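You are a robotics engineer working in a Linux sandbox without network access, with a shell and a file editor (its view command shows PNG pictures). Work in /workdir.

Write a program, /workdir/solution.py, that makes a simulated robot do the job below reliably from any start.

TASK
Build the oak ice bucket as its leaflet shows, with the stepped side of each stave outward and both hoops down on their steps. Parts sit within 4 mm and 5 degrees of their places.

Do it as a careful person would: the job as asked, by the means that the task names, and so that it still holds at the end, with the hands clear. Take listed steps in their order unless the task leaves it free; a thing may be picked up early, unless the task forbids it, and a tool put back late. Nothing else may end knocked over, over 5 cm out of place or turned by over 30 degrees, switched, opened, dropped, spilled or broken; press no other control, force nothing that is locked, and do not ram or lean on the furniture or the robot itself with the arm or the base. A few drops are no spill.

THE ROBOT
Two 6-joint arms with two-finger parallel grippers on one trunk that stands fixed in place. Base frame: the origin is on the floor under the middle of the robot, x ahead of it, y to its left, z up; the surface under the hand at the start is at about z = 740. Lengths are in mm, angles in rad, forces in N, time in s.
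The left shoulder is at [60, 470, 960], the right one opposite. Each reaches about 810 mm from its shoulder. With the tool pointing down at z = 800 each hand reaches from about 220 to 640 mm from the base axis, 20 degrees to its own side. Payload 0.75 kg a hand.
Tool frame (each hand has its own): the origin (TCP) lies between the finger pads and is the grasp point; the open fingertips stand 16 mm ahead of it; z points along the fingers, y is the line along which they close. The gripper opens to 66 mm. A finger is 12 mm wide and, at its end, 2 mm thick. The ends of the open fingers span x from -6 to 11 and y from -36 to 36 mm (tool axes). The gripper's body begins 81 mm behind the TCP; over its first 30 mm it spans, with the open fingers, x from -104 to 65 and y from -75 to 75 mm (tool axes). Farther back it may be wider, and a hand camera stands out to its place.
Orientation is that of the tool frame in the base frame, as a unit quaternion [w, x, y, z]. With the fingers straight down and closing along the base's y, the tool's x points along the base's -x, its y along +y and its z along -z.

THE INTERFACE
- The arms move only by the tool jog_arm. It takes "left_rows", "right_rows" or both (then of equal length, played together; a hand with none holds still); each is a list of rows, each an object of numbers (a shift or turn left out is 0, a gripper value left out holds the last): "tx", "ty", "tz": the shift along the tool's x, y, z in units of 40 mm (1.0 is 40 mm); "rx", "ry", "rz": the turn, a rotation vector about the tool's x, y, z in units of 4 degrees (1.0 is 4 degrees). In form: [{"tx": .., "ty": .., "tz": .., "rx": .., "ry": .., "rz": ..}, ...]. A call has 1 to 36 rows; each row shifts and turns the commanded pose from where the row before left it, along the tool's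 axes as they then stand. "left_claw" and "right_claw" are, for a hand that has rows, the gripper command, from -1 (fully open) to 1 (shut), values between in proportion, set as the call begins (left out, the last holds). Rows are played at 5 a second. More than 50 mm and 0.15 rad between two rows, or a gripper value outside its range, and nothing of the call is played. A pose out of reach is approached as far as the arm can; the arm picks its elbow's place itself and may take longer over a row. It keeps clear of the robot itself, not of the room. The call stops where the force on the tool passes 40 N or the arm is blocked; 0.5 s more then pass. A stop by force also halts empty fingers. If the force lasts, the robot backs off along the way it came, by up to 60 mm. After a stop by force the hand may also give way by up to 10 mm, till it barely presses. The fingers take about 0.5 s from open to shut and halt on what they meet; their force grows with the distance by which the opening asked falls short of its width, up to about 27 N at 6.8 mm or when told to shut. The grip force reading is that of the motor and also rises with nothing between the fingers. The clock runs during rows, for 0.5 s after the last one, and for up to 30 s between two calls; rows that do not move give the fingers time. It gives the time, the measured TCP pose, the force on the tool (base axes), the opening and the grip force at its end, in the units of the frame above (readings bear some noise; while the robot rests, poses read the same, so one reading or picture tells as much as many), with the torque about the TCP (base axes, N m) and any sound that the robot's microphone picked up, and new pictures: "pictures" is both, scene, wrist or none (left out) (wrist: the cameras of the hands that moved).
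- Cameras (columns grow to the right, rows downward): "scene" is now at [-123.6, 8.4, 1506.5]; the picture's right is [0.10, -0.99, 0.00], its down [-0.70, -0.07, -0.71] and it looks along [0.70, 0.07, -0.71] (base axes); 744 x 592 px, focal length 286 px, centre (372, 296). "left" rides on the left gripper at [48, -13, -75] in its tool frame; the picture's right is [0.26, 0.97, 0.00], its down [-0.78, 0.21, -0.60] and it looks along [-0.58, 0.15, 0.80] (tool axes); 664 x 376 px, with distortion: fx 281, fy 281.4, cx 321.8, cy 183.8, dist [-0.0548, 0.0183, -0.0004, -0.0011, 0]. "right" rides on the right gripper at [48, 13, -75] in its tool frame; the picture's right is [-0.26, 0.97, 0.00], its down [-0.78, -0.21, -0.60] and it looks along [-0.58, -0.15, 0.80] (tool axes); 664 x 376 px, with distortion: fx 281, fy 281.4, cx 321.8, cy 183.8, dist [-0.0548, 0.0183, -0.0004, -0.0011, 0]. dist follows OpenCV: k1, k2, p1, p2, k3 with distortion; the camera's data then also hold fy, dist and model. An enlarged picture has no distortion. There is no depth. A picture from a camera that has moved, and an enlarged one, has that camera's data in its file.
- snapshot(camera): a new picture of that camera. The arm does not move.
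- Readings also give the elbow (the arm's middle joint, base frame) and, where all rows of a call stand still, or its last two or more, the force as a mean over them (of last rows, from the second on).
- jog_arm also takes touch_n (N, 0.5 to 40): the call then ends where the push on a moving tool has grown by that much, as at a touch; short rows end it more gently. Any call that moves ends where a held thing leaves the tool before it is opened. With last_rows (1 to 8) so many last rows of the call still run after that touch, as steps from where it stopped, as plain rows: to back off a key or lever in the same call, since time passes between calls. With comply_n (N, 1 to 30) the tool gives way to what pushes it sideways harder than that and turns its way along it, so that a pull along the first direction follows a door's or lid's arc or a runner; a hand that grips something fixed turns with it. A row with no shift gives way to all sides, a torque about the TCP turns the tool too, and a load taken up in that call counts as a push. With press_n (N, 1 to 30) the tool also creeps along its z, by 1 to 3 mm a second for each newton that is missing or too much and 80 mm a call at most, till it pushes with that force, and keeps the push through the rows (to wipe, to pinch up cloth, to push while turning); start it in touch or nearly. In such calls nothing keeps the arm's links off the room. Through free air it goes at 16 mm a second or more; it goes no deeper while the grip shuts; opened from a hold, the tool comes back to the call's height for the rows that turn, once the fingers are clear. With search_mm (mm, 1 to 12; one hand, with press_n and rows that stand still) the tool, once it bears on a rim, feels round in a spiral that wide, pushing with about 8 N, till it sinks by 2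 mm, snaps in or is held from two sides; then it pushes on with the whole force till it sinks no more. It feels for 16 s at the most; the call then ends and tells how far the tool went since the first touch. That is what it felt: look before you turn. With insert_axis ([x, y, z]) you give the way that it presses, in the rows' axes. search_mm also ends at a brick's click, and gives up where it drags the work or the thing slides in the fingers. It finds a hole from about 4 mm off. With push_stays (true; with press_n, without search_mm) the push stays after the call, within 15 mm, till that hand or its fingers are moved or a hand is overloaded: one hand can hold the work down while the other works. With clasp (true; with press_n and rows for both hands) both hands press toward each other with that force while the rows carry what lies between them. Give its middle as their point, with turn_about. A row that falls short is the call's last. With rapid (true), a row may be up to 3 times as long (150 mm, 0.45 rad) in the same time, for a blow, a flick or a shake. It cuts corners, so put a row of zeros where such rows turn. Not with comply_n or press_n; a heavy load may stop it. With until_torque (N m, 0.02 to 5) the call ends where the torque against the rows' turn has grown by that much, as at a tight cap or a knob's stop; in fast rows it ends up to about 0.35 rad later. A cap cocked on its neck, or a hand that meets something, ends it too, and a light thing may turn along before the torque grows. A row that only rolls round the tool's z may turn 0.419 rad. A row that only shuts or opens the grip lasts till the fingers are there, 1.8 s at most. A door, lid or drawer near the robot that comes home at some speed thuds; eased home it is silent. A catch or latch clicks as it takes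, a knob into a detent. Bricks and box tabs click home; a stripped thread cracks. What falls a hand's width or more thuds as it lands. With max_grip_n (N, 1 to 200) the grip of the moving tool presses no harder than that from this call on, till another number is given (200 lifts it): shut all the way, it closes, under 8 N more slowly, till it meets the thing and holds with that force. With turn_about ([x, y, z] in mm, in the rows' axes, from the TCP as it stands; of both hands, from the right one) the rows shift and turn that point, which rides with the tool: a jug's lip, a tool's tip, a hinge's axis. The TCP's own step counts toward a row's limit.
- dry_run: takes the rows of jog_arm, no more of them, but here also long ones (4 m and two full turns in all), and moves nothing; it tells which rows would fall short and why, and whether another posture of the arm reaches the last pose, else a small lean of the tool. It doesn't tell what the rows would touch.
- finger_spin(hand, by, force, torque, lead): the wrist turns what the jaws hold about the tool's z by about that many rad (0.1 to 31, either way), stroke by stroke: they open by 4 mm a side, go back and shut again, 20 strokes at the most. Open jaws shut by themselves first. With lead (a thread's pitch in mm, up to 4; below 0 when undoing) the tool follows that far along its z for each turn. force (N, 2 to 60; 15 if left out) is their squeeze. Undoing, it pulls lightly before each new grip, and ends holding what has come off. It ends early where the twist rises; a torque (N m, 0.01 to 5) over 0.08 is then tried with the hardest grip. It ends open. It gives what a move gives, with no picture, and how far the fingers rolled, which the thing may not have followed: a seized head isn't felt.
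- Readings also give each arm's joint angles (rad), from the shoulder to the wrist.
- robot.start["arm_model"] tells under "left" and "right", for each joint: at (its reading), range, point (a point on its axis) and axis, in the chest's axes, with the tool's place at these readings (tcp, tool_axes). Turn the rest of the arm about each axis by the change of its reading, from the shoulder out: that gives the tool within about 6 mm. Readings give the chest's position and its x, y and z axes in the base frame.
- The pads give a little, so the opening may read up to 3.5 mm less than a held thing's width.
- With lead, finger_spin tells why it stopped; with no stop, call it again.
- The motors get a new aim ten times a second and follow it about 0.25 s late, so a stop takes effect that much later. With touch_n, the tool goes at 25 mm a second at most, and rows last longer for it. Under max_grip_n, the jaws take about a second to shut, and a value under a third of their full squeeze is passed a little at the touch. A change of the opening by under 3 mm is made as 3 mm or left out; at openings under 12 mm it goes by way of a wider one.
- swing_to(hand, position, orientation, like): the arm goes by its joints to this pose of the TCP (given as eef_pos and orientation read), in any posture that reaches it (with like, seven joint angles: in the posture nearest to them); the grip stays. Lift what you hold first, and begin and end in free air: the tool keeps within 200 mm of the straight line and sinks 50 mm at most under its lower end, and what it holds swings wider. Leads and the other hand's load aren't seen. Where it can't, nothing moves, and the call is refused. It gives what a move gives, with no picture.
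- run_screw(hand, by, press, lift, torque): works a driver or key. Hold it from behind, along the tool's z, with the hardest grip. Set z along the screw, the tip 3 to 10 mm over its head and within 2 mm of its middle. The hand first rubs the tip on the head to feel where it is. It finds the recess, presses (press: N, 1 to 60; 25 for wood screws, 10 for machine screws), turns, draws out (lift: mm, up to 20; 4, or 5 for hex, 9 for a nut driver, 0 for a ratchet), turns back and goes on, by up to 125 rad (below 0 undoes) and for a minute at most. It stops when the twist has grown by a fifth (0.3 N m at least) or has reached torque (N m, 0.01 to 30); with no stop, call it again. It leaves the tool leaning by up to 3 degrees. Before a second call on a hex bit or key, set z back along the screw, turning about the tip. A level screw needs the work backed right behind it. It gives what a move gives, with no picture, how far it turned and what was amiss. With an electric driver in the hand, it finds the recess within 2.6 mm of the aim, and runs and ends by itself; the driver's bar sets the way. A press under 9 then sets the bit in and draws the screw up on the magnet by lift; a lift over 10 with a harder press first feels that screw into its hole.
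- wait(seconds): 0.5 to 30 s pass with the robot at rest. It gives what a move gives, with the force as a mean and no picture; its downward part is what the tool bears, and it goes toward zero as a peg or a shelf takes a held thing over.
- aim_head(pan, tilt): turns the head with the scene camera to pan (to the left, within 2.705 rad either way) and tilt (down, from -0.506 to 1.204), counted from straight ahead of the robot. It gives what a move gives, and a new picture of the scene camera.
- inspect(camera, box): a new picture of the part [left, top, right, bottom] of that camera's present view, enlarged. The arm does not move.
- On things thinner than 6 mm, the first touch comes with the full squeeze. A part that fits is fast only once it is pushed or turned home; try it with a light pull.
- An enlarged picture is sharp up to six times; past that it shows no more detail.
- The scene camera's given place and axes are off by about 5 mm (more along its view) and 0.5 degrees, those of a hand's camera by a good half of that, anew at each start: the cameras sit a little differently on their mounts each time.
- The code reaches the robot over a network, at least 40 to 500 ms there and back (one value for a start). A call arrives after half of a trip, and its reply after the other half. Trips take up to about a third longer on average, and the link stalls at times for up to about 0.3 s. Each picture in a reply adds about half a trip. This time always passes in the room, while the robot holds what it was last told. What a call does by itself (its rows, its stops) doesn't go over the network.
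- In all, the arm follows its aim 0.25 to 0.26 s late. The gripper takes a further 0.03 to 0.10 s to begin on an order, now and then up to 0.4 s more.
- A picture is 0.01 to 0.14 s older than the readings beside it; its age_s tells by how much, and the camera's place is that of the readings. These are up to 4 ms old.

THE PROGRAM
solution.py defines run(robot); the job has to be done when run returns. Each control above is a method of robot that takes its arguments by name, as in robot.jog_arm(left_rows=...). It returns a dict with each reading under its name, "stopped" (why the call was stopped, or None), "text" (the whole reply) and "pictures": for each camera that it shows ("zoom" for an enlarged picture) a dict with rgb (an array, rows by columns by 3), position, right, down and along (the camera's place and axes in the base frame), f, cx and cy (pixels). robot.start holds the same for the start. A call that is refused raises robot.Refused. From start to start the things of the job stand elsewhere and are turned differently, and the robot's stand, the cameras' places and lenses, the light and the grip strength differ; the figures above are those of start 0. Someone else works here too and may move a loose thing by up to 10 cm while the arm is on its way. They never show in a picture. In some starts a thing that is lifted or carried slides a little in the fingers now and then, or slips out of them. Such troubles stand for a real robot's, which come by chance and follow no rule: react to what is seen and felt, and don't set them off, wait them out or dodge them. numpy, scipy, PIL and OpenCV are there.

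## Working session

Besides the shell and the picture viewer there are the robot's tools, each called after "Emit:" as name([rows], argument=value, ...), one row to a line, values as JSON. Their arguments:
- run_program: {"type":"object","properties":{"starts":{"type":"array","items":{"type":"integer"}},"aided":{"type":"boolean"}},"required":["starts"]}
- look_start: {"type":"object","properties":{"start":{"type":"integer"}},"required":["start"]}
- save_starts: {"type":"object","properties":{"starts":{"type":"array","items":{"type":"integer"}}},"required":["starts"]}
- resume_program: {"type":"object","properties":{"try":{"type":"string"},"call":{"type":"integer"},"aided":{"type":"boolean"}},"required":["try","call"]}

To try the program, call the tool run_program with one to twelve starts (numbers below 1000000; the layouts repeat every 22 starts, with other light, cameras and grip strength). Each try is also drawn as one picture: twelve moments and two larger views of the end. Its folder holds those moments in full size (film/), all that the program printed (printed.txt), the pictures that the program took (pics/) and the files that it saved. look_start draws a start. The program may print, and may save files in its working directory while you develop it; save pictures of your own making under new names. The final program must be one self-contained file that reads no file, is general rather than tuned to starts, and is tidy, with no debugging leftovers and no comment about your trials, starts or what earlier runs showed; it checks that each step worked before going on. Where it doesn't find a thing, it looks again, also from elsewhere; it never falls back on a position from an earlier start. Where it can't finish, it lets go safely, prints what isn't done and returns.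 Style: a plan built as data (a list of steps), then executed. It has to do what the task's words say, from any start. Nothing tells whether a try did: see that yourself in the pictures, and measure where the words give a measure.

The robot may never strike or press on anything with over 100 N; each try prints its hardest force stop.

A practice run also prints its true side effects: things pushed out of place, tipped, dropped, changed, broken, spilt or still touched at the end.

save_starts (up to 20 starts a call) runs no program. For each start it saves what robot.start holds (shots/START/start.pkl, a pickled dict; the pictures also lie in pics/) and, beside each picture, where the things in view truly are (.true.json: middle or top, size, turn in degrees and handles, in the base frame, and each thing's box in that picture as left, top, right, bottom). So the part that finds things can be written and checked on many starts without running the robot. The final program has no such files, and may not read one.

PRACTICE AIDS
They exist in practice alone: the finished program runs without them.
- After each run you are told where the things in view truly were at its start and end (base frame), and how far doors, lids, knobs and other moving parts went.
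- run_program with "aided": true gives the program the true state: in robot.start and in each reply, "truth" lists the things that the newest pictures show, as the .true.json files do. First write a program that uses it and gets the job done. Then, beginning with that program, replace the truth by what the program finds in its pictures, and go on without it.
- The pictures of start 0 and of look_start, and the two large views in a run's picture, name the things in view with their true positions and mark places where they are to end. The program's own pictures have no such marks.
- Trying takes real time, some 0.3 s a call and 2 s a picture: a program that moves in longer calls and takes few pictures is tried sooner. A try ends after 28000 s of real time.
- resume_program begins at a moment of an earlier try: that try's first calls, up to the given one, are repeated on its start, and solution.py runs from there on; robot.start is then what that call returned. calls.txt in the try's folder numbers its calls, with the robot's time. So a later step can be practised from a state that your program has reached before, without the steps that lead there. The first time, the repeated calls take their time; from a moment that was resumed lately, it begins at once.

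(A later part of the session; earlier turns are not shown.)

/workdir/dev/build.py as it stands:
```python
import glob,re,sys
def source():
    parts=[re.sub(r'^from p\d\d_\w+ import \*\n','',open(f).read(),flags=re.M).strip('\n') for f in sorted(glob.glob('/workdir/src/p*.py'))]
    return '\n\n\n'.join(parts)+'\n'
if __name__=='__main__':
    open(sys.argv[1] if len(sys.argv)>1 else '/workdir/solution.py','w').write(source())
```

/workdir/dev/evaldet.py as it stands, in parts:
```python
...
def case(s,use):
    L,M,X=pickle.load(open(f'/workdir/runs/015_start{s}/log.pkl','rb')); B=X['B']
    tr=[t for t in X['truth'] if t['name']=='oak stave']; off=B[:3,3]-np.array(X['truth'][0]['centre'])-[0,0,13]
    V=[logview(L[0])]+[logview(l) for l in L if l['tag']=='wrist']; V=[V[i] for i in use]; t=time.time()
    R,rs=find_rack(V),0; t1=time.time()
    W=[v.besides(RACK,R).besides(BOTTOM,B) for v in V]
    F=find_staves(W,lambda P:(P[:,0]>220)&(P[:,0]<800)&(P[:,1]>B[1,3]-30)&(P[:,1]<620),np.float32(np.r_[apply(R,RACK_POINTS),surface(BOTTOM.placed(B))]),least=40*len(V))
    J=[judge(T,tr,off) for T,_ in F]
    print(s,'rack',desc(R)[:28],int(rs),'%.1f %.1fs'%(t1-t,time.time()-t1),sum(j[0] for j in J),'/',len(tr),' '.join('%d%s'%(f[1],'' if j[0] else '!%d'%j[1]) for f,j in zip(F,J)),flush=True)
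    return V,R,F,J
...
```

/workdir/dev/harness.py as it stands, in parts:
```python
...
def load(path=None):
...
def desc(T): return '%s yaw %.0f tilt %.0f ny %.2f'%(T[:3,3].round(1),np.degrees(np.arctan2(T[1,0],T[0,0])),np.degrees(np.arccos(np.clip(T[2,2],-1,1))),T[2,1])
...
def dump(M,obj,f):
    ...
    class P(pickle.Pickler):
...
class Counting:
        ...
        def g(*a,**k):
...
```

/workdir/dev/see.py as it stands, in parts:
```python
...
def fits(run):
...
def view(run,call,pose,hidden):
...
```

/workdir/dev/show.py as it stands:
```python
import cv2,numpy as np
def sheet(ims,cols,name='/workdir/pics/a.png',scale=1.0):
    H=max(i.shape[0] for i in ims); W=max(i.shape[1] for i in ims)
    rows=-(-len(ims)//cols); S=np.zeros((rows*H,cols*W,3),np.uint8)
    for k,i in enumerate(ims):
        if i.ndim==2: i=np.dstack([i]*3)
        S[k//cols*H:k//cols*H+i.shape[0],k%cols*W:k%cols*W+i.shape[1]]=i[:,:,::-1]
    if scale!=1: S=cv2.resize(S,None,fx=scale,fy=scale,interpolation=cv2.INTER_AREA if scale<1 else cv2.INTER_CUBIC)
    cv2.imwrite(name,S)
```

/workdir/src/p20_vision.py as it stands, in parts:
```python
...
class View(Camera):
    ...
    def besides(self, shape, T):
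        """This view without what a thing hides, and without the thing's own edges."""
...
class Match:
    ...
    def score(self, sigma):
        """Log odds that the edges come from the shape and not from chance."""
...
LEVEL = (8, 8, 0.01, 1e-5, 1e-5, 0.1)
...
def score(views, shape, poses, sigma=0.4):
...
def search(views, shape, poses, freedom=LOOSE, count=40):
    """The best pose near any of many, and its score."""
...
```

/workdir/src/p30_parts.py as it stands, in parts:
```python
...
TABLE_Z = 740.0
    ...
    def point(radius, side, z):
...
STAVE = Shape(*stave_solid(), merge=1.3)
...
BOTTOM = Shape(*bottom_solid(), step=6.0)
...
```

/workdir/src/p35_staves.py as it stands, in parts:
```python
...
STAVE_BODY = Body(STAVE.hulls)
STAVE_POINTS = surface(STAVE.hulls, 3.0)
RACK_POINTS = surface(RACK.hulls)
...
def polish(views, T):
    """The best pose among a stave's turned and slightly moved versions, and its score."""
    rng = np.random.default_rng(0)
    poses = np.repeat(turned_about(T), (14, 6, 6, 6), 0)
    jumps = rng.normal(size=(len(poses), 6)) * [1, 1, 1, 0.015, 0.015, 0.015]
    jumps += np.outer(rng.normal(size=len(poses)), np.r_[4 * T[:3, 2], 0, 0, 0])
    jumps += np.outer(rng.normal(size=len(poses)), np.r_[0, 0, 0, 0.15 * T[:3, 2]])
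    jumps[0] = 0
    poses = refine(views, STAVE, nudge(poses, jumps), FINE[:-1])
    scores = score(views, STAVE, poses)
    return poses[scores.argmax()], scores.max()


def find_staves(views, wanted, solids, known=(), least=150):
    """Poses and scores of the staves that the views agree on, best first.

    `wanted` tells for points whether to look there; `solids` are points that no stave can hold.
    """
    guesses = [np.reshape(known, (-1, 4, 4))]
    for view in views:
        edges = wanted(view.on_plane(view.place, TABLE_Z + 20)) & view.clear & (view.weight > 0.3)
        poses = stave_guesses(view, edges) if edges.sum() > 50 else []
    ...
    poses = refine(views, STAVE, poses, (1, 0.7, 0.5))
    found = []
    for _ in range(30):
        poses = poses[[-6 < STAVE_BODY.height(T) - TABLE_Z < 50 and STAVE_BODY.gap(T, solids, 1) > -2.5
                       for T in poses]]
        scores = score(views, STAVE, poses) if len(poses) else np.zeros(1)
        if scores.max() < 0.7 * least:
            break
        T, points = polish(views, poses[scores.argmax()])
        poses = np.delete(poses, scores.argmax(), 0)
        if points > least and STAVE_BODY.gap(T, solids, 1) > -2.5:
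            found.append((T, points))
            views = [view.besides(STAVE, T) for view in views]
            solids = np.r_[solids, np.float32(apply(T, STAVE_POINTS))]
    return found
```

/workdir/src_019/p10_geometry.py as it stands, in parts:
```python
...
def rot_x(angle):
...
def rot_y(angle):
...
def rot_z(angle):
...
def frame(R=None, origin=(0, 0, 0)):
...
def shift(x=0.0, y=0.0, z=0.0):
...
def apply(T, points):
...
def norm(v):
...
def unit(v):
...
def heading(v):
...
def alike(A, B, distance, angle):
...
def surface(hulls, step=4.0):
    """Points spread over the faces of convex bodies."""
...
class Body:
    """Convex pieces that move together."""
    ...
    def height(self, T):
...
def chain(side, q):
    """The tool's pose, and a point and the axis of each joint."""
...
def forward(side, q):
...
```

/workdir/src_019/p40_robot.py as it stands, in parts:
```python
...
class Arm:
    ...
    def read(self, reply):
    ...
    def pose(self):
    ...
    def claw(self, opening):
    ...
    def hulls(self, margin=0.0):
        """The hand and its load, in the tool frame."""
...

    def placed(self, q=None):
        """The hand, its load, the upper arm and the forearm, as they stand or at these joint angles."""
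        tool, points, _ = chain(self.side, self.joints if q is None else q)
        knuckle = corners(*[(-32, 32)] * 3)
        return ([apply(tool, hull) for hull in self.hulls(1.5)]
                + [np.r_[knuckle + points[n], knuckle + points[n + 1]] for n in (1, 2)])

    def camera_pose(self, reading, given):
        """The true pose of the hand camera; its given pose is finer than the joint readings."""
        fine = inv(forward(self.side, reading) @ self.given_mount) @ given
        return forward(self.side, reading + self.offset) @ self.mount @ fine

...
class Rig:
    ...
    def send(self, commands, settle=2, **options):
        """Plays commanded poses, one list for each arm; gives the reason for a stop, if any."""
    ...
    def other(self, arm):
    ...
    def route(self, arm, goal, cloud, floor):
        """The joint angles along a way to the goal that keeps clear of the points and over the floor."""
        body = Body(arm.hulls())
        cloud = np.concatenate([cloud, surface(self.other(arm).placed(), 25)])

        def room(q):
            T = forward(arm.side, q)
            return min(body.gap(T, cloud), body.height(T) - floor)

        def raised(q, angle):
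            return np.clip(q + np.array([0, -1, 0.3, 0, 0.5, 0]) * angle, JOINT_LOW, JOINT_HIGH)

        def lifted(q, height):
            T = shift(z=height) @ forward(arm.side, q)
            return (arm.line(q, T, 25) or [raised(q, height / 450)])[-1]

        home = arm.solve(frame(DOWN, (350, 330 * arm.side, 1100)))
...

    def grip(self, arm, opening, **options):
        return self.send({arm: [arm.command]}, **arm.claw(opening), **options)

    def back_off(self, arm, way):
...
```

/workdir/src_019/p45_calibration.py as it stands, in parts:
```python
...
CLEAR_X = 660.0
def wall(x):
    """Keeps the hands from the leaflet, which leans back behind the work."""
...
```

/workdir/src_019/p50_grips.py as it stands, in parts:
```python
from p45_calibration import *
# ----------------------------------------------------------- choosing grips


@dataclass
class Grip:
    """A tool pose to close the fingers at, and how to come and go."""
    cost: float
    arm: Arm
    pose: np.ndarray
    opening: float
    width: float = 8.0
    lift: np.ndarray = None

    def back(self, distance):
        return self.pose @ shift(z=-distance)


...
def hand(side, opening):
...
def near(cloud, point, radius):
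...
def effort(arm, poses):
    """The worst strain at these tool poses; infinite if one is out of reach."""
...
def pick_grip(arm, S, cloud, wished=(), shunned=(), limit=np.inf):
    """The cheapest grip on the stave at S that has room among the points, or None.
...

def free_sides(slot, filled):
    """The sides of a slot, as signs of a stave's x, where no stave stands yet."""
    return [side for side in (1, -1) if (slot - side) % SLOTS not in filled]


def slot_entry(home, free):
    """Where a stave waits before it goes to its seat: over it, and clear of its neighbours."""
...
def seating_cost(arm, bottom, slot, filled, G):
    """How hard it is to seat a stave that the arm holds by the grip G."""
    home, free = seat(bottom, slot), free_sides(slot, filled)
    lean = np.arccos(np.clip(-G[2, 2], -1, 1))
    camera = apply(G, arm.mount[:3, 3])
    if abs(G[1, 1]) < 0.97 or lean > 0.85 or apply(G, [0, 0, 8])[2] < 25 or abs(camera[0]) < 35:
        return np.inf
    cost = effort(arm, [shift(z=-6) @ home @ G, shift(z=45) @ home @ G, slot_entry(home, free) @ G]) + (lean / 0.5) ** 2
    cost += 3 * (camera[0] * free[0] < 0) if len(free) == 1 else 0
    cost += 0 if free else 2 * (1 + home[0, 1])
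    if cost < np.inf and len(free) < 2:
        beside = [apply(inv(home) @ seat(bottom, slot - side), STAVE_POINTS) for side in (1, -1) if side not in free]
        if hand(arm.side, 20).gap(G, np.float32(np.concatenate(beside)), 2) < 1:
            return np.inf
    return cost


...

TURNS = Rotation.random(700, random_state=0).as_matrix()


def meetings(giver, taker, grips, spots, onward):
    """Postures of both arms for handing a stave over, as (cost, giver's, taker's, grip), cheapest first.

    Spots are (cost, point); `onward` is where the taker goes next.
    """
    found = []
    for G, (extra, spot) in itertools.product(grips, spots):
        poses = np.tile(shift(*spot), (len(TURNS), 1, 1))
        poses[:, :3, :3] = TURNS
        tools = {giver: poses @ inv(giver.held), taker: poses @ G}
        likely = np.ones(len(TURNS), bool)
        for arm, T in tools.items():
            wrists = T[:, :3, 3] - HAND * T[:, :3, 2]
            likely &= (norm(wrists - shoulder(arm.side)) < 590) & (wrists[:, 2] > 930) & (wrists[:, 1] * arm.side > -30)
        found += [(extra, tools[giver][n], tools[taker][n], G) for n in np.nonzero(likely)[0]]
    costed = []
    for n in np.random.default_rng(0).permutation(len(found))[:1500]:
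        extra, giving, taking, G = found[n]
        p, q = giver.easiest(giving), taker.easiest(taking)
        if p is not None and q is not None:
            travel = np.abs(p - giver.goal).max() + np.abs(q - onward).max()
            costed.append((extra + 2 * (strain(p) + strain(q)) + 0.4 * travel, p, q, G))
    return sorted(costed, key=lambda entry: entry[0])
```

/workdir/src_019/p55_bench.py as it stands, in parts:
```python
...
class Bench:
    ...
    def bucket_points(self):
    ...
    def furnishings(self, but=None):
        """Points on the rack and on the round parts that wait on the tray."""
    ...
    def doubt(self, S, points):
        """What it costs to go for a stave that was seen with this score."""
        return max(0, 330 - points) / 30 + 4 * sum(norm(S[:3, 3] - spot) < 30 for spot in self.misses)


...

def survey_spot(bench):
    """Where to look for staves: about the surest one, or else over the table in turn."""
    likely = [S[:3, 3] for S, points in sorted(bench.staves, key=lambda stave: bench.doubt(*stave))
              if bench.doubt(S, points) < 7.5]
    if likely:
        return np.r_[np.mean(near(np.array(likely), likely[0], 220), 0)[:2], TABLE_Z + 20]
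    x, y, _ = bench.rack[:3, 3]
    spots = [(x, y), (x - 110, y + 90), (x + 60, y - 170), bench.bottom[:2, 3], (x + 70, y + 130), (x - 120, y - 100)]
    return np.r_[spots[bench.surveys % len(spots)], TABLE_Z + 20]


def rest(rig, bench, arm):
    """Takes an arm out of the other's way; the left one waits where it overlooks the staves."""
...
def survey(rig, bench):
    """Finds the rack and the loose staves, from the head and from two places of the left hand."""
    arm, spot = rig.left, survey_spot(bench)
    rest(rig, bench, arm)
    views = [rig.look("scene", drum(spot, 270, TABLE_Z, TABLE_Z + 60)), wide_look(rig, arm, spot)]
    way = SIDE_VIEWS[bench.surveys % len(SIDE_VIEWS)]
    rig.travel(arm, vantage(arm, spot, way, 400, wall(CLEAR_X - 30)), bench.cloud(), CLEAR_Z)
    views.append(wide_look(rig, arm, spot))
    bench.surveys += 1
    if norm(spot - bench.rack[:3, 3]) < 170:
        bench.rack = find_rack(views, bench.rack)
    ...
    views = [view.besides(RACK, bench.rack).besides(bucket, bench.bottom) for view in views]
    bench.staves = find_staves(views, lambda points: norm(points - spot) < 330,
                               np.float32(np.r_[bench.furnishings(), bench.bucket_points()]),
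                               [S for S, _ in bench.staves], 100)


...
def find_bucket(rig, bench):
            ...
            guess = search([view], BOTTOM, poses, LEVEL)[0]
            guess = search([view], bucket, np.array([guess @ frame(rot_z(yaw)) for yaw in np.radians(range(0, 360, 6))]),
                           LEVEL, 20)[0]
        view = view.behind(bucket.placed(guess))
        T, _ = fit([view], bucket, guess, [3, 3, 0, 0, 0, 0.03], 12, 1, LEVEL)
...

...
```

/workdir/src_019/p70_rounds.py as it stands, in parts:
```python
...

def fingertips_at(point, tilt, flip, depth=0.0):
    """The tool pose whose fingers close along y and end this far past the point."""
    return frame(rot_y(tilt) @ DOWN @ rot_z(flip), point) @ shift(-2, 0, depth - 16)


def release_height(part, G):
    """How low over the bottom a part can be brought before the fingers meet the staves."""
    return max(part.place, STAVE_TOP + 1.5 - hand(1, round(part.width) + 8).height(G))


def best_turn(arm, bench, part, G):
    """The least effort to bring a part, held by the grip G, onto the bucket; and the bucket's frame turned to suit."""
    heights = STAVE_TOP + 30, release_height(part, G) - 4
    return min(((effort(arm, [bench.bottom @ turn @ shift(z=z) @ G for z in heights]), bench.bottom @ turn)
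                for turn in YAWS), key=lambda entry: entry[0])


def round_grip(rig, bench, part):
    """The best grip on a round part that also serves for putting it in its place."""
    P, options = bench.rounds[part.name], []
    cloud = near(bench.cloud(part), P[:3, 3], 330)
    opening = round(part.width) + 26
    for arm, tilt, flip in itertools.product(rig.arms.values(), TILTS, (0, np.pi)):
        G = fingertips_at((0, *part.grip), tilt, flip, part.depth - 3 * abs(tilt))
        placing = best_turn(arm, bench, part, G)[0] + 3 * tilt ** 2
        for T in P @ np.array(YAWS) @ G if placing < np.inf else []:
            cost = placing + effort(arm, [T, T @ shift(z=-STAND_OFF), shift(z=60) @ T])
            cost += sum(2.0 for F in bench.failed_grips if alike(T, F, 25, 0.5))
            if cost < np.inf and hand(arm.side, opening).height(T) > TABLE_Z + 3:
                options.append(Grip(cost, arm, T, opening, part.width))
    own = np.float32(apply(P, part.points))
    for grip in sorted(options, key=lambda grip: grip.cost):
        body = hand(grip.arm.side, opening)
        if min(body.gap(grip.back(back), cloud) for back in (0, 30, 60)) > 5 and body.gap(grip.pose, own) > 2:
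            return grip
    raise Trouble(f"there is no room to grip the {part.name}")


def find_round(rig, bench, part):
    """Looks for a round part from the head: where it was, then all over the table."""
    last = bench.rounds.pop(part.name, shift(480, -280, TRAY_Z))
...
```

```bash
cd /workdir/dev; cat > t_slid2.py <<'E'
from see import *
globals().update({k:v for k,v in vars(M).items() if not k.startswith('__') and k not in('load','view','shape','pic')})
R=pickle.load(open('/tmp/a.pkl','rb'))+pickle.load(open('/tmp/b.pkl','rb'))
for r in R: r['e']=r['sl'][0]-2*max(0,r['sl'][1:3].max())
F=[r for r in R if not r['true'] and r['e']>100]
print(len(F))
for r in sorted(F,key=lambda r:-r['e'])[:70]:
    if not any(q['true'] and q['k']==r['k'] and norm((q['T']-r['T'])[:3,3])<22 for q in R): print('F',r['k'],r['c'],int(r['e']),r['sl'][:3].astype(int),np.int32(r['each']),'%.2f'%r['sup'],desc(r['T']))
print('true',sorted(int(r['e']-r['sl'][0]) for r in R if r['true'])[:10])
rows=[]
for k in (0,1,2,3,5,6,7,8,9):
    run=f'019_start{k}'; tr=[l.split() for l in open(f'/workdir/runs/{run}/trace.txt')]
    for f in fits(run):
        if f['who']=='take_stave':
            c=f['views'][0][0]; nxt=next((l for l in tr if l and l[0].isdigit() and int(l[0])>=c and l[2] in('shut','PRINT')),None)
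            ok=nxt[2]=='shut' and float(nxt[4])>2.5; T=f['T']
            s=score([view(run,*f['views'][0])],STAVE,np.array([T@shift(z=d) for d in (0,-40,40)]))
            rows.append((ok,k,c,round(f['share'],2),int(s[0]-2*max(0,*s[1:])),s.astype(int),T[:3,3].round()))
for r in sorted([r for r in rows if r[0]],key=lambda r:r[4])[:8]: print(*r)
for r in sorted([r for r in rows if not r[0]],key=lambda r:-r[4])[:12]: print(*r)
E
python t_slid2.py
```

```text
50
F 2 404 337 [ 337 -125 -274] [278  59   0] 0.61 [554.9 308.3 764.8] yaw 80 tilt 109 ny 0.94
F 2 332 307 [ 307 -162 -201] [307   0   0] 0.64 [546.1 304.4 774.3] yaw 81 tilt 110 ny 0.94
F 2 262 264 [ 264 -135 -168] [264   0   0] 0.60 [553.  307.3 767. ] yaw 80 tilt 110 ny 0.94
F 8 372 241 [254   6 -68] [106   0 147] 0.50 [778.7 159.2 770. ] yaw 48 tilt 100 ny -0.16
F 0 70 204 [204 -76   0] [48 64 91] 0.49 [760.5 140.6 766. ] yaw 165 tilt 84 ny -0.75
F 6 1281 179 [ 179   -1 -136] [179   0   0] 0.52 [909.5 228.  774.2] yaw 98 tilt 109 ny -0.94
F 7 753 175 [ 218 -177   21] [89 75 53] 0.44 [807.1 -94.1 796.3] yaw 97 tilt 125 ny 0.80
F 7 828 168 [168 -21 -48] [168   0   0] 0.61 [230.1  82.1 765.5] yaw -180 tilt 87 ny 0.99
F 6 1071 156 [156  -5 -28] [117   0  38] 0.36 [400.5 553.5 763.3] yaw -89 tilt 84 ny 0.85
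F 5 673 155 [ 155  -13 -145] [155   0   0] 0.52 [897.5 163.  794.6] yaw 98 tilt 109 ny -0.94
F 7 818 154 [169   7 -67] [  0 169   0] 0.58 [ 850.6 -126.6  803.4] yaw -100 tilt 151 ny 0.48
F 5 857 154 [ 154  -33 -218] [-16 170   0] 0.41 [120.6 596.4 788.4] yaw -68 tilt 105 ny -0.42
F 6 1281 153 [153 -32 -62] [155  -2   0] 0.51 [872.9 109.3 810.5] yaw 91 tilt 179 ny 0.01
F 1 67 150 [177  13 -70] [82  0 95] 0.41 [465.  585.2 784.3] yaw 98 tilt 110 ny 0.86
F 6 1169 150 [150 -59 -34] [ -5   0 155] 0.45 [ 528.2 1191.5  797.4] yaw 78 tilt 35 ny -0.42
F 9 868 148 [148 -43  -2] [125  23   0] 0.41 [753.7  29.8 796.9] yaw -61 tilt 59 ny 0.77
F 1 1093 136 [137   0 -28] [  1   0 135] 0.42 [170.5 632.8 770.8] yaw 123 tilt 106 ny -0.19
F 8 184 133 [133  -1 -14] [133   0   0] 0.52 [689.2 106.8 768.4] yaw -55 tilt 114 ny -0.74
F 7 303 130 [ 175   22 -102] [175   0   0] 0.52 [339.4 529.3 794.7] yaw 88 tilt 78 ny 0.85
F 6 1169 130 [ 130 -131 -111] [  0 -53 183] 0.33 [ 529.5 1400.9  753.6] yaw -83 tilt 93 ny 0.25
F 6 1125 128 [ 128  -55 -119] [  0   0 128] 0.42 [ 320.1 1321.2  807. ] yaw 1 tilt 170 ny -0.17
F 6 1142 125 [ 171   22 -112] [  0 171   0] 0.68 [ 352.8 1133.2  797.7] yaw 131 tilt 17 ny 0.23
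F 1 1057 125 [ 125 -239  -12] [ 17 107   0] 0.45 [713.5 229.3 772.5] yaw 144 tilt 73 ny -0.74
F 5 70 123 [ 123  -63 -192] [76 15 31] 0.42 [710.9 198.4 756.6] yaw -159 tilt 82 ny 0.67
F 6 1181 122 [156 -32  17] [156   0   0] 0.68 [537.4 904.6 797.9] yaw 158 tilt 23 ny 0.38
F 7 303 121 [ 121 -132 -189] [ 0 70 50] 0.32 [617.6  14.3 770.5] yaw -7 tilt 78 ny 0.94
F 1 769 121 [ 121 -264 -100] [120   1   0] 0.40 [203.7 352.8 831.7] yaw -90 tilt 4 ny 0.05
F 9 868 121 [144  11 -38] [144   0   0] 0.52 [834.8 165.  802.6] yaw 104 tilt 174 ny 0.07
F 6 1071 120 [ 120 -113  -56] [ 150 -134  104] 0.42 [278.3 486.7 758.9] yaw 180 tilt 90 ny -0.47
F 7 69 113 [ 113    0 -190] [18  0 95] 0.36 [469.5 535.6 780.8] yaw 94 tilt 106 ny 0.90
F 3 362 113 [118 -39   2] [119 -16  15] 0.44 [655.8 106.3 768.9] yaw 152 tilt 75 ny -0.73
F 9 705 113 [200  43 -21] [ 97 103   0] 0.55 [673.  207.2 753.4] yaw -171 tilt 85 ny 0.73
F 1 1138 112 [138   9  12] [  0  -7 146] 0.41 [217.3 783.1 802.8] yaw 88 tilt 15 ny 0.19
F 1 1125 112 [212 -89  50] [226  -6  -7] 0.45 [473.  744.  756.6] yaw -173 tilt 94 ny -0.63
F 9 853 109 [164  27 -47] [172  -8   0] 0.49 [784.7  27.4 774.7] yaw 48 tilt 65 ny -0.78
F 6 1112 109 [112  -1   1] [155   0 -42] 0.39 [ 519.8 1049.1  766.7] yaw 16 tilt 98 ny 0.64
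F 2 916 109 [141  16 -73] [121   0  20] 0.45 [222.5 187.  759.4] yaw -8 tilt 94 ny -0.44
F 3 69 108 [142 -43  17] [142   0   0] 0.46 [384.7 483.5 792.5] yaw -84 tilt 72 ny 0.89
F 5 836 105 [ 105 -142  -82] [163   0 -57] 0.35 [429.9 552.4 763.8] yaw -82 tilt 73 ny 0.92
F 6 1125 104 [225  60 -83] [  0 -13 239] 0.49 [ 361.7 1282.3  798.8] yaw 152 tilt 172 ny -0.13
F 1 1212 104 [ 104  -64 -313] [-31  56  80] 0.38 [145.5 619.5 761.9] yaw 89 tilt 83 ny 0.98
F 1 328 104 [104 -57 -88] [104   0   0] 0.49 [523.3 408.6 784.3] yaw -98 tilt 60 ny 0.41
F 7 230 102 [ 135   16 -228] [135   0   0] 0.43 [335.  522.1 803.6] yaw 84 tilt 70 ny 0.85
F 6 231 100 [100  -7 -16] [100   0   0] 0.39 [227.7 281.2 768. ] yaw -176 tilt 74 ny 0.95
true [-230, -204, -200, -190, -186, -181, -171, -155, -155, -150]
True 5 334 0.66 81 [ 256   87 -114] [323. 214. 749.]
True 3 512 0.62 113 [ 261   73 -150] [278. 197. 749.]
True 8 375 0.66 119 [ 277   78 -103] [286. 260. 748.]
True 6 804 0.73 126 [301  87 -71] [469. 448. 748.]
True 5 860 0.59 127 [ 241   56 -105] [388. 328. 751.]
True 0 100 0.8 130 [130 -14 -34] [490. 247. 811.]
True 5 391 0.7 130 [ 285   77 -141] [418. 432. 748.]
True 2 772 0.76 136 [212  37 -39] [550. 503. 758.]
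False 1 1142 0.5 55 [ 71   8 -15] [501. 637. 785.]
False 3 719 0.48 40 [ 65  12 -15] [220. 270. 778.]
False 1 1041 0.53 24 [54 14  6] [277. 512. 750.]
False 1 1215 0.56 21 [ 64  21 -15] [306. 689. 770.]
False 6 1074 0.38 19 [ 19 -23 -72] [406. 557. 764.]
False 1 1083 0.38 18 [  18  -56 -156] [456. 606. 770.]
False 8 688 0.51 14 [26  6 -3] [676. -14. 763.]
False 6 1128 0.46 10 [ 10  -9 -28] [528. 788. 762.]
False 1 1109 0.42 8 [  8 -43 -23] [473. 746. 758.]
False 8 828 0.47 7 [73 32  4] [198. 251. 818.]
False 6 1131 0.39 4 [  4 -69 -38] [526. 794. 765.]
False 8 709 0.47 2 [ 17 -86   7] [ 652. -164.  763.]
```

```bash
cd /workdir/dev; python - <<'E'
from harness import *
R=pickle.load(open('/tmp/a.pkl','rb'))+pickle.load(open('/tmp/b.pkl','rb'))
n=np.linalg.norm
T=[r for r in R if r['true']]
F=[r for r in R if not r['true'] and not any(q['k']==r['k'] and n((q['T']-r['T'])[:3,3])<32 for q in T)]
for a,b in ((0,0),(1,0),(1.3,0),(0,1.5),(0,2),(0,3),(1,1),(.7,1.5),(.5,2)):
    e=lambda r:r['sl'][0]-a*max(0,r['sl'][1:3].max())-b*max(0,r['sl'][3:5].max())
    f=np.array([e(r) for r in F]); t=np.array([e(r) for r in T])
    print(a,b,len(F),'F>120/160/200:',(f>120).sum(),(f>160).sum(),(f>200).sum(),'T<200/260/330',(t<200).sum(),(t<260).sum(),(t<330).sum(),'min ratio %.2f'%min(e(r)/r['sl'][0] for r in T))
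E
```

```text
0 0 433 F>120/160/200: 382 223 88 T<200/260/330 7 24 61 min ratio 1.00
1 0 433 F>120/160/200: 52 15 5 T<200/260/330 7 26 61 min ratio 0.76
1.3 0 433 F>120/160/200: 41 9 5 T<200/260/330 7 26 61 min ratio 0.69
0 1.5 433 F>120/160/200: 106 39 16 T<200/260/330 7 24 61 min ratio 0.98
0 2 433 F>120/160/200: 92 35 16 T<200/260/330 7 24 61 min ratio 0.97
0 3 433 F>120/160/200: 78 28 14 T<200/260/330 7 24 61 min ratio 0.95
1 1 433 F>120/160/200: 41 11 5 T<200/260/330 7 26 61 min ratio 0.76
0.7 1.5 433 F>120/160/200: 47 18 6 T<200/260/330 7 25 61 min ratio 0.84
0.5 2 433 F>120/160/200: 53 18 6 T<200/260/330 7 25 61 min ratio 0.88
```

```bash
cd /workdir; cat > dev/ed.py <<'E'
def sub(f,a,b,n=1):
    f='/workdir/src/'+f if '/' not in f else f
    s=open(f).read(); assert s.count(a)==n,(f,a,s.count(a)); open(f,'w').write(s.replace(a,b))
def func(f,name,new):
    """replace a top-level def/class"""
    import re
    f='/workdir/src/'+f; s=open(f).read()
    m=re.search(r'^(def|class) %s\b.*?(?=\n\n\n|\n*\Z)'%name,s,re.S|re.M); assert m,name
    open(f,'w').write(s[:m.start()]+new.strip('\n')+s[m.end():])
E
cd dev; python - <<'E'
from ed import *
f='p35_staves.py'
sub(f,'''def find_staves(views, wanted, solids, known=(), least=150):''','''def evidence(views, T):
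    """A stave's score, less what a longer straight edge, as of the table, would give just as well."""
    here, *slid = score(views, STAVE, np.array([T @ shift(z=z) for z in (0, -40, 40)]))
    return here - 1.3 * max(0, *slid)


def find_staves(views, wanted, solids, known=(), least=120):''')
sub(f,'''        T, points = polish(views, poses[scores.argmax()])
        poses = np.delete(poses, scores.argmax(), 0)
        if points > least and STAVE_BODY.gap(T, solids, 1) > -2.5:
            found.append((T, points))
            views = [view.besides(STAVE, T) for view in views]
            solids = np.r_[solids, np.float32(apply(T, STAVE_POINTS))]
    return found''','''        T = polish(views, poses[scores.argmax()])
        poses, points = np.delete(poses, scores.argmax(), 0), evidence(views, T)
        if STAVE_BODY.gap(T, solids, 1) > -2.5:
            views = [view.besides(STAVE, T) for view in views]
            if points > least:
                found.append((T, points))
                solids = np.r_[solids, np.float32(apply(T, STAVE_POINTS))]
    return found''')
sub(f,'''slightly moved versions, and its score."""''','''slightly moved versions."""''')
sub(f,'''    scores = score(views, STAVE, poses)
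    return poses[scores.argmax()], scores.max()


def evidence''','''    return poses[score(views, STAVE, poses).argmax()]


def evidence''')

f='p40_robot.py'
sub(f,'''        body = Body(arm.hulls())
        cloud = np.concatenate([cloud, surface(self.other(arm).placed(), 25)])

        def room(q):
            T = forward(arm.side, q)
            return min(body.gap(T, cloud), body.height(T) - floor)
''','''        body, other = Body(arm.hulls()), cKDTree(self.other(arm).points())
        cloud = np.float32(np.r_[cloud, other.data])

        def room(q):
            T, joints, _ = chain(arm.side, q)
            forearm = other.query(np.linspace(joints[2], joints[3], 6))[0].min() - 36
            return min(body.gap(T, cloud), body.height(T) - floor, forearm)
''')
sub(f,'''    def placed(self, q=None):
        """The hand, its load, the upper arm and the forearm, as they stand or at these joint angles."""
        tool, points, _ = chain(self.side, self.joints if q is None else q)
''','''    def placed(self):
        """The hand, its load, the upper arm and the forearm, as they stand."""
        tool, points, _ = chain(self.side, self.joints)
''')
sub(f,'''    def camera_pose(self, reading, given):''','''    def points(self):
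        return surface(self.placed(), 20)

    def camera_pose(self, reading, given):''')
sub(f,'''    def grip(self, arm, opening, **options):
        return self.send({arm: [arm.command]}, **arm.claw(opening), **options)
''','''    def grip(self, arm, opening, settle=4):
        """Opens or shuts the fingers; a stop halts them, so they are then told once more."""
        for _ in range(2):
            if not self.send({arm: [arm.command]}, settle, **arm.claw(opening)):
                return
''')
E
grep -n "\.grip(" ../src/*.py; grep -n "placed(" ../src/p4*.py
```

```text
../src/p60_staves.py:23:    rig.grip(arm, opening, settle=3)
../src/p60_staves.py:100:        rig.grip(arm, grip.opening)
../src/p60_staves.py:102:        rig.grip(arm, 0, settle=4)
../src/p60_staves.py:151:        rig.grip(taker, 0, settle=4)
../src/p60_staves.py:286:        rig.grip(arm, 0)
../src/p65_bottom.py:84:            rig.grip(arm, 0, settle=4)
../src/p70_rounds.py:73:    rig.grip(arm, 0, settle=5)
../src/p40_robot.py:79:        load = self.load.placed(self.held) if self.load else []
../src/p40_robot.py:82:    def placed(self):
../src/p40_robot.py:90:        return surface(self.placed(), 20)
../src/p40_robot.py:303:            hulls = arm.placed()
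```

```bash
cd /workdir/dev; python - <<'E'
from ed import *
f='p35_staves.py'
sub(f,'''        poses, points = np.delete(poses, scores.argmax(), 0), evidence(views, T)
        if STAVE_BODY.gap(T, solids, 1) > -2.5:
            views = [view.besides(STAVE, T) for view in views]
            if points > least:
                found.append((T, points))
                solids = np.r_[solids, np.float32(apply(T, STAVE_POINTS))]
''','''        poses = np.delete(poses, scores.argmax(), 0)
        if score(views, STAVE, T[None])[0] > least and STAVE_BODY.gap(T, solids, 1) > -2.5:
            if (points := evidence(views, T)) > least:
                found.append((T, points))
                solids = np.r_[solids, np.float32(apply(T, STAVE_POINTS))]
            views = [view.besides(STAVE, T) for view in views]
''')

f='p55_bench.py'
sub(f,'''        return max(0, 330 - points) / 30 + 4 * sum(norm(S[:3, 3] - spot) < 30 for spot in self.misses)
''','''        return max(0, 330 - points) / 30 + 4 * np.sqrt(sum(norm(S[:3, 3] - spot) < 30 for spot in self.misses))

    def forget(self, S):
        self.staves = [stave for stave in self.staves if stave[0] is not S]
''')
func(f,'survey_spot','''
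def survey_spot(bench):
    """Where to look for staves: about the surest one, or else over the table in turn."""
    likely = [S[:3, 3] for S, points in sorted(bench.staves, key=lambda stave: bench.doubt(*stave))
              if bench.doubt(S, points) < 5]
    if likely:
        return np.r_[np.mean(near(np.array(likely), likely[0], 220), 0)[:2], TABLE_Z + 20]
    rack, bucket = bench.rack[:2, 3], bench.bottom[:2, 3]
    spots = [rack, rack + (-110, 90), rack + (70, -170), bucket, rack + (70, 130), rack + (-120, -100),
             bucket + (60, -170)]
    return np.r_[spots[bench.surveys % len(spots)], TABLE_Z + 20]
''')
sub(f,'''    bench.staves = find_staves(views, lambda points: norm(points - spot) < 330,
                               np.float32(np.r_[bench.furnishings(), bench.bucket_points()]),
                               [S for S, _ in bench.staves], 100)
''','''    found = find_staves(views, lambda points: norm(points - spot) < 330,
                        np.float32(np.r_[bench.furnishings(), bench.bucket_points()]), [S for S, _ in bench.staves])
    found = [(S, points) for S, points in found if norm(S[:3, 3] - spot) < 400]
    bench.staves = found + [(S, min(points, 250)) for S, points in bench.staves
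                            if points > 200 and norm(S[:3, 3] - spot) > 200
                            and all(norm((S - P)[:3, 3]) > 30 for P, _ in found)]
''')
sub(f,'''            guess = search([view], bucket, np.array([guess @ frame(rot_z(yaw)) for yaw in np.radians(range(0, 360, 6))]),
                           LEVEL, 20)[0]
''','''            poses = np.array([guess @ frame(rot_z(yaw)) for yaw in np.radians(range(0, 360, 6))])
            guess = search([view], bucket, poses, LEVEL, 20)[0]
''')

f='p50_grips.py'
sub(f,'''    """A tool pose to close the fingers at, and how to come and go."""''','''    """A tool pose to close the fingers at, and how to come and go; with `pull`, they only rake that way."""''')
sub(f,'''    lift: np.ndarray = None
''','''    lift: np.ndarray = None
    pull: np.ndarray = None
''')
sub(f,'''def free_sides(slot, filled):''','''def fingertips_at(point, tilt, flip, depth=0.0):
    """The tool pose whose fingers close along y and end this far past the point."""
    return frame(rot_y(tilt) @ DOWN @ rot_z(flip), point) @ shift(-2, 0, depth - 16)


def rake_poses(S, way, opening):
    """Tool poses with the fingertips behind a lying stave that is to go this way, and their costs."""
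    points = apply(S, STAVE_POINTS)
    low = frame(rot_z(heading(way)), (*S[:2, 3], points[:, 2].min() + 2))
    behind = apply(inv(low), points)[:, 0].min()
    offsets = (0, 15, -15, 30, -30) if opening > 20 else (0,)
    options = itertools.product(offsets, (8, 14, 22), np.arange(-4, 5) * 0.2, (0, 0.2, -0.2, 0.45, -0.45), (0, np.pi))
    return sorted(((abs(offset) / 20 + gap / 20 + tilt ** 2 + abs(roll) * opening / 6,
                    low @ frame(rot_x(roll), (behind - gap, offset, abs(roll) * opening / 2 + 5 * abs(tilt)))
                    @ fingertips_at((0, 0, 0), tilt, flip)) for offset, gap, tilt, roll, flip in options),
                  key=lambda option: option[0])


def pick_rake(arms, S, cloud, shunned=(), limit=np.inf):
    """The cheapest way to rake a lying stave to where it can be gripped, or None."""
    cloud, best = near(cloud, S[:3, 3], 450), None
    both = np.r_[cloud, np.float32(apply(S, STAVE_POINTS))]
    along = unit(S[:3, 2] * [1, 1, 0])
    for sense, (way, opening) in itertools.product((1, -1), ((along, 10), (np.cross(UP, along), 40))):
        way, ends = sense * way, []
        for distance in range(10, 181, 10):
            there = shift(*way * distance) @ S
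            if STAVE_BODY.gap(shift(z=2) @ there, cloud, 1) < -2.5 or there[0, 3] < 300:
                break
            if distance % 30 == 0:
                ends += [(grip.cost + distance / 60, distance) for arm in arms
                         if (grip := pick_grip(arm, there, cloud, limit=4))]
        if not ends:
            continue
        gripping, distance = min(ends)
        pull = way * (distance + 14)
        for arm, (cost, T) in itertools.product(arms, rake_poses(S, way, opening)):
            body, ahead = hand(arm.side, opening), [shift(*pull * share) @ T for share in np.linspace(0, 1, 8)]
            cost += RAKE_COST + gripping / 2 + 2 * sum(alike(T, P, 15, 0.3) for P in shunned)
            if cost < limit and body.height(T) > TABLE_Z:
                cost += effort(arm, [T, T @ shift(z=-60), ahead[-1]])
                if (cost < limit and min(body.gap(T @ shift(z=-back), both, 3) for back in (0, 12, 30, 60)) > 1
                        and min(body.gap(P, cloud, 3) for P in ahead) > 0.5):
                    best, limit = Grip(cost, arm, T, opening, pull=pull), cost
    return best


def free_sides(slot, filled):''')
sub(f,'''# ----------------------------------------------------------- choosing grips

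''','''# ----------------------------------------------------------- choosing grips

RAKE_COST = 9.0

''')
sub(f,'''    for n in np.random.default_rng(0).permutation(len(found))[:1500]:''','''    for n in SHUFFLER.permutation(len(found))[:1500]:''')
sub(f,'''TURNS = Rotation.random(700, random_state=0).as_matrix()
''','''TURNS = Rotation.random(700, random_state=0).as_matrix()
SHUFFLER = np.random.default_rng(0)
''')
sub(f,'''.max() + np.abs(q - onward).max()
''','''.max() + np.abs(q - onward).max() + SHUFFLER.random()
''')
sub(f,'''    cost = effort(arm, [shift(z=-6) @ home @ G, shift(z=45) @ home @ G, slot_entry(home, free) @ G]) + (lean / 0.5) ** 2
''','''    cost = effort(arm, [shift(z=-6) @ home @ G, shift(z=45) @ home @ G, slot_entry(home, free) @ G])
    cost += (lean / 0.5) ** 2
''')
f='p70_rounds.py'
sub(f,'''def fingertips_at(point, tilt, flip, depth=0.0):
    """The tool pose whose fingers close along y and end this far past the point."""
    return frame(rot_y(tilt) @ DOWN @ rot_z(flip), point) @ shift(-2, 0, depth - 16)


''','')
E
cat > t_rake.py <<'E'
"""offline: are all staves of each layout grippable or rakeable (alone with rack and bottom)?"""
from harness import *
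M=load(); globals().update({k:v for k,v in vars(M).items() if not k.startswith('__') and k!='load'})
st=pickle.load(open('/workdir/shots/0/start.pkl','rb')); arms=[Arm(n,st) for n in SIDE]
for s in map(int,sys.argv[1:]):
    rig,bench,_=None,None,None
    B,R,good=pickle.load(open(f'/tmp/lay{s}.pkl','rb')); out=[]
    for T in good:
        cloud=np.float32(np.concatenate([apply(R,RACK_POINTS),surface(BOTTOM.placed(B)),wall(max(CLEAR_X,max(P[0,3] for P in good)+40))]))
        t=time.time(); g=None
        for a in arms: g=pick_grip(a,T,cloud,limit=g.cost if g else 16) or g
        if not g or g.cost>6:
            t=time.time(); r=pick_rake(arms,T,cloud,limit=20)
            out.append('\n     %s %s rake %s (%.1fs)'%(g and '%.1f'%g.cost,desc(T),r and ('%.1f'%r.cost,r.arm.name,r.opening,r.pull.round(),r.pose[:3,2].round(1)),time.time()-t))
    print(s,len(good),*out,flush=True)
E
cat > t_lay.py <<'E'
from evaldet import *
import p35_staves
for s in map(int,sys.argv[1:]):
    V,R,F,J=case(s,[0,1,2]); L,M,X=pickle.load(open(f'/workdir/runs/015_start{s}/log.pkl','rb'))
    pickle.dump((X['B'],R,[T for (T,_),j in zip(F,J) if j[0]]),open(f'/tmp/lay{s}.pkl','wb'))
E
cat dbg.py | head -30; ls -d ../runs/015*
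```

```text
import sys; sys.path.insert(0,'/workdir/src')
import pickle,time
from p20_vision import *
from show import sheet
np.set_printoptions(precision=2,suppress=True,linewidth=200)
COL=[(0,255,0),(0,255,255),(255,0,255),(255,255,255),(0,90,255),(255,0,0)]
def draw(view,items,scale=1,labels=None):
    im=cv2.resize(view.rgb,None,fx=scale,fy=scale,interpolation=cv2.INTER_CUBIC)
    h=cv2.resize(np.uint8(view.hidden),im.shape[1::-1],interpolation=cv2.INTER_NEAREST)>0; im[h]=im[h]*[1,.8,1]+[0,50,0]
    for n,(shape,T) in enumerate(items):
        m=Match(view,shape,T[None])
        for x,y,nx,ny,w in zip(m.x[0],m.y[0],m.nx[0],m.ny[0],m.length[0]):
            if w>0: cv2.line(im,tuple(np.int32((np.array([x-ny,y+nx])+.5)*scale*8-4)),tuple(np.int32((np.array([x+ny,y-nx])+.5)*scale*8-4)),COL[n%6],1,cv2.LINE_AA,3)
        if labels: cv2.putText(im,str(labels[n]),tuple(np.int32(view.project(T[:3,3])*scale)-[12,0]),0,.45,(0,0,0),1)
    return im
def desc(T): return '%s yaw %.0f tilt %.0f ny %.2f'%(T[:3,3].round(1),np.degrees(np.arctan2(T[1,0],T[0,0])),np.degrees(np.arccos(np.clip(T[2,2],-1,1))),T[2,1])
def dd(x): return np.r_[x[:3],np.degrees(x[3:])].round(1)
import glob,json
def loadpic(f):
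    p=json.load(open(f[:-3]+'json')); p['rgb']=cv2.imread(f)[:,:,::-1].copy(); return p
def logview(l,hiders=()):
    G=l['given']; p=dict(l['pic'],right=G[:3,0],down=G[:3,1],along=G[:3,2],position=G[:3,3])
    if 'jpg' in p: p['rgb']=cv2.imdecode(p['jpg'],1)
    class V(View):
        def depths(s,h):
            m=View.depths(s,h)
            if 'hidden' in l and not hasattr(s,'hidden'): m[np.unpackbits(l['hidden'])[:s.height*s.width].reshape(s.height,s.width)[::2,::2]>0]=1
            return m
    return V(p,l['pose'],hiders)
../runs/015_start0
../runs/015_start1
../runs/015_start10
../runs/015_start16
../runs/015_start18
../runs/015_start2
../runs/015_start3
../runs/015_start5
../runs/015_start6
../runs/015_start7
```

```bash
cd /workdir/dev; sed -i 's/,least=40\*len(V))/)/' evaldet.py; (python t_lay.py 0 1 10 16 18 & python t_lay.py 2 3 5 6 7; wait) 2>&1 | cut -c1-200;  (python t_rake.py 0 1 10 16 18 > /tmp/o1 & python t_rake.py 2 3 5 6 7 >/tmp/o2; wait) 2>&1 | tail; cat /tmp/o1 /tmp/o2
```

```text
2 rack [456.4 373.9 740. ] yaw 1 ti 0 0.2 6.8s 8 / 12 1238 1036 1015 833 762 776 711 528!6 475 441!28
0 rack [565.4 274.4 740. ] yaw -0 t 0 0.3 7.0s 10 / 12 959 950 764 688 708 658 615 598 552 457 526!6 357!5
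3 rack [461.8 216.6 740. ] yaw -0 t 0 0.3 8.8s 10 / 12 1018 685 659 615 619 542 504 593 451 645
1 rack [509.3 322.  740. ] yaw -0 t 0 0.3 9.4s 11 / 12 1091 863 666 670 594 571 543 515 427 535 304
5 rack [510.9 270.4 740. ] yaw -0 t 0 0.3 4.6s 11 / 12 958 962 911 868 758 675 600 572 511 647 414
10 rack [553.4 276.  740. ] yaw 3 ti 0 0.5 4.1s 10 / 12 1391 1105 973 904 807 688 674 642 645 408
16 rack [510.5 173.2 740. ] yaw 0 ti 0 0.3 4.4s 11 / 12 1169 1139 1131 970 848 835 811 781 707 655 479 143!91 124!139
6 rack [513.1 269.2 740. ] yaw -0 t 0 0.3 5.3s 12 / 12 1240 970 900 891 839 796 800 771 744 637 584 421
18 rack [564.  212.7 740. ] yaw -3 t 0 0.2 4.4s 12 / 12 1183 1184 1142 975 757 687 671 630 533 577 554 523
7 rack [516.4 267.3 740. ] yaw -0 t 0 0.2 4.4s 12 / 12 1180 1085 1036 1021 876 916 796 791 781 720 659 574 134!188
0 10
1 11
10 10
16 11 
     15.9 [633.9  39.5 745.1] yaw 103 tilt 90 ny 1.00 rake None (1.0s) 
     None [548.3 218.6 753.5] yaw -174 tilt 90 ny 1.00 rake None (1.0s)
18 12 
     6.3 [523.8 267.8 758.7] yaw -1 tilt 93 ny -1.00 rake ('10.2', 'left', 10, array([ 2., 74., -0.]), array([ 0. ,  0.2, -1. ])) (2.2s)
2 8
3 10
5 11
6 12
7 12
```

```bash
cd /workdir/dev; cat > t_r2.py <<'E'
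from harness import *
M=load(); globals().update({k:v for k,v in vars(M).items() if not k.startswith('__') and k!='load'})
st=pickle.load(open('/workdir/shots/0/start.pkl','rb')); arms=[Arm(n,st) for n in SIDE]
B,R,good=pickle.load(open(f'/tmp/lay16.pkl','rb'))
import json,glob
print([ (t['name'],t.get('centre') or t.get('top'),t.get('size')) for t in (lambda j:j['things'] if isinstance(j,dict) else j)(json.load(open(glob.glob('/workdir/shots/16/pics/*scene.true.json')[0]))) if 'stave' not in t['name']])
for T in good:
    if norm(T[:2,3]-(634,40))<5 or norm(T[:2,3]-(548,219))<5:
        print(desc(T),T[:3,2],STAVE_BODY.height(T),apply(inv(R),T[:3,3]))
        for bx in (B,shift(-180)@B):
            cloud=np.float32(np.concatenate([apply(R,RACK_POINTS),surface(BOTTOM.placed(bx)),wall(674)]))
            for a in arms:
                g=pick_grip(a,T,cloud,limit=20); print(a.name,g and (g.cost,g.width,g.opening,g.pose[:3,2],apply(inv(T),apply(g.pose,[2,0,16]))))
        for s in (1,-1):
            print([round(float(STAVE_BODY.gap(shift(z=2)@shift(*s*unit(T[:3,2]*[1,1,0])*d)@T,cloud,1)),1) for d in range(0,181,20)])
E
python t_r2.py
```

```text
[('bucket bottom', [590.0, -92.0, 753.0], [152.0, 152.0, 26.0]), ('black hoop', [587.0, -290.0, 757.0], [145.0, 145.0, 18.0]), ('brass hoop', [366.0, -455.0, 757.0], [139.0, 139.0, 18.0]), ('steel liner', [555.0, -462.0, 802.0], [110.0, 110.0, 108.0])]
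[633.9  39.5 745.1] yaw 103 tilt 90 ny 1.00 [1.  0.2 0. ] 739.7738004048455 [ 122.7 -134.3    5.1]
left (np.float64(15.933271176730461), np.float64(17.5), 46, array([ 0.6, -0.1, -0.8]), array([ -0.1,  -0.4, -54.7]))
right None
left (np.float64(15.933271176730461), np.float64(17.5), 46, array([ 0.6, -0.1, -0.8]), array([ -0.1,  -0.4, -54.7]))
right (np.float64(12.887193879026404), np.float64(36.49039243129505), 52, array([ 0.6,  0.4, -0.7]), array([  0.2,   0.9, -38.7]))
[1.0, 1.0, 1.0, 1.0, 1.0, 1.0, 1.0, 1.0, 1.0, 1.0]
[1.0, 1.0, 1.0, 1.0, 1.0, 1.0, 1.0, 1.0, -3.4, -6.2]
[548.3 218.6 753.5] yaw -174 tilt 90 ny 1.00 [-0.1  1.  -0. ] 747.8339966994168 [38.  45.3 13.5]
left None
right None
left None
right None
[-0.1, -0.0, 0.1, 0.2, 0.3, -0.3, 1.0, 1.0, 1.0, 1.0]
[-0.1, -1.0, -2.4, -3.7, -5.5, -6.9, -4.7, -4.8, -4.9, -3.5]
```

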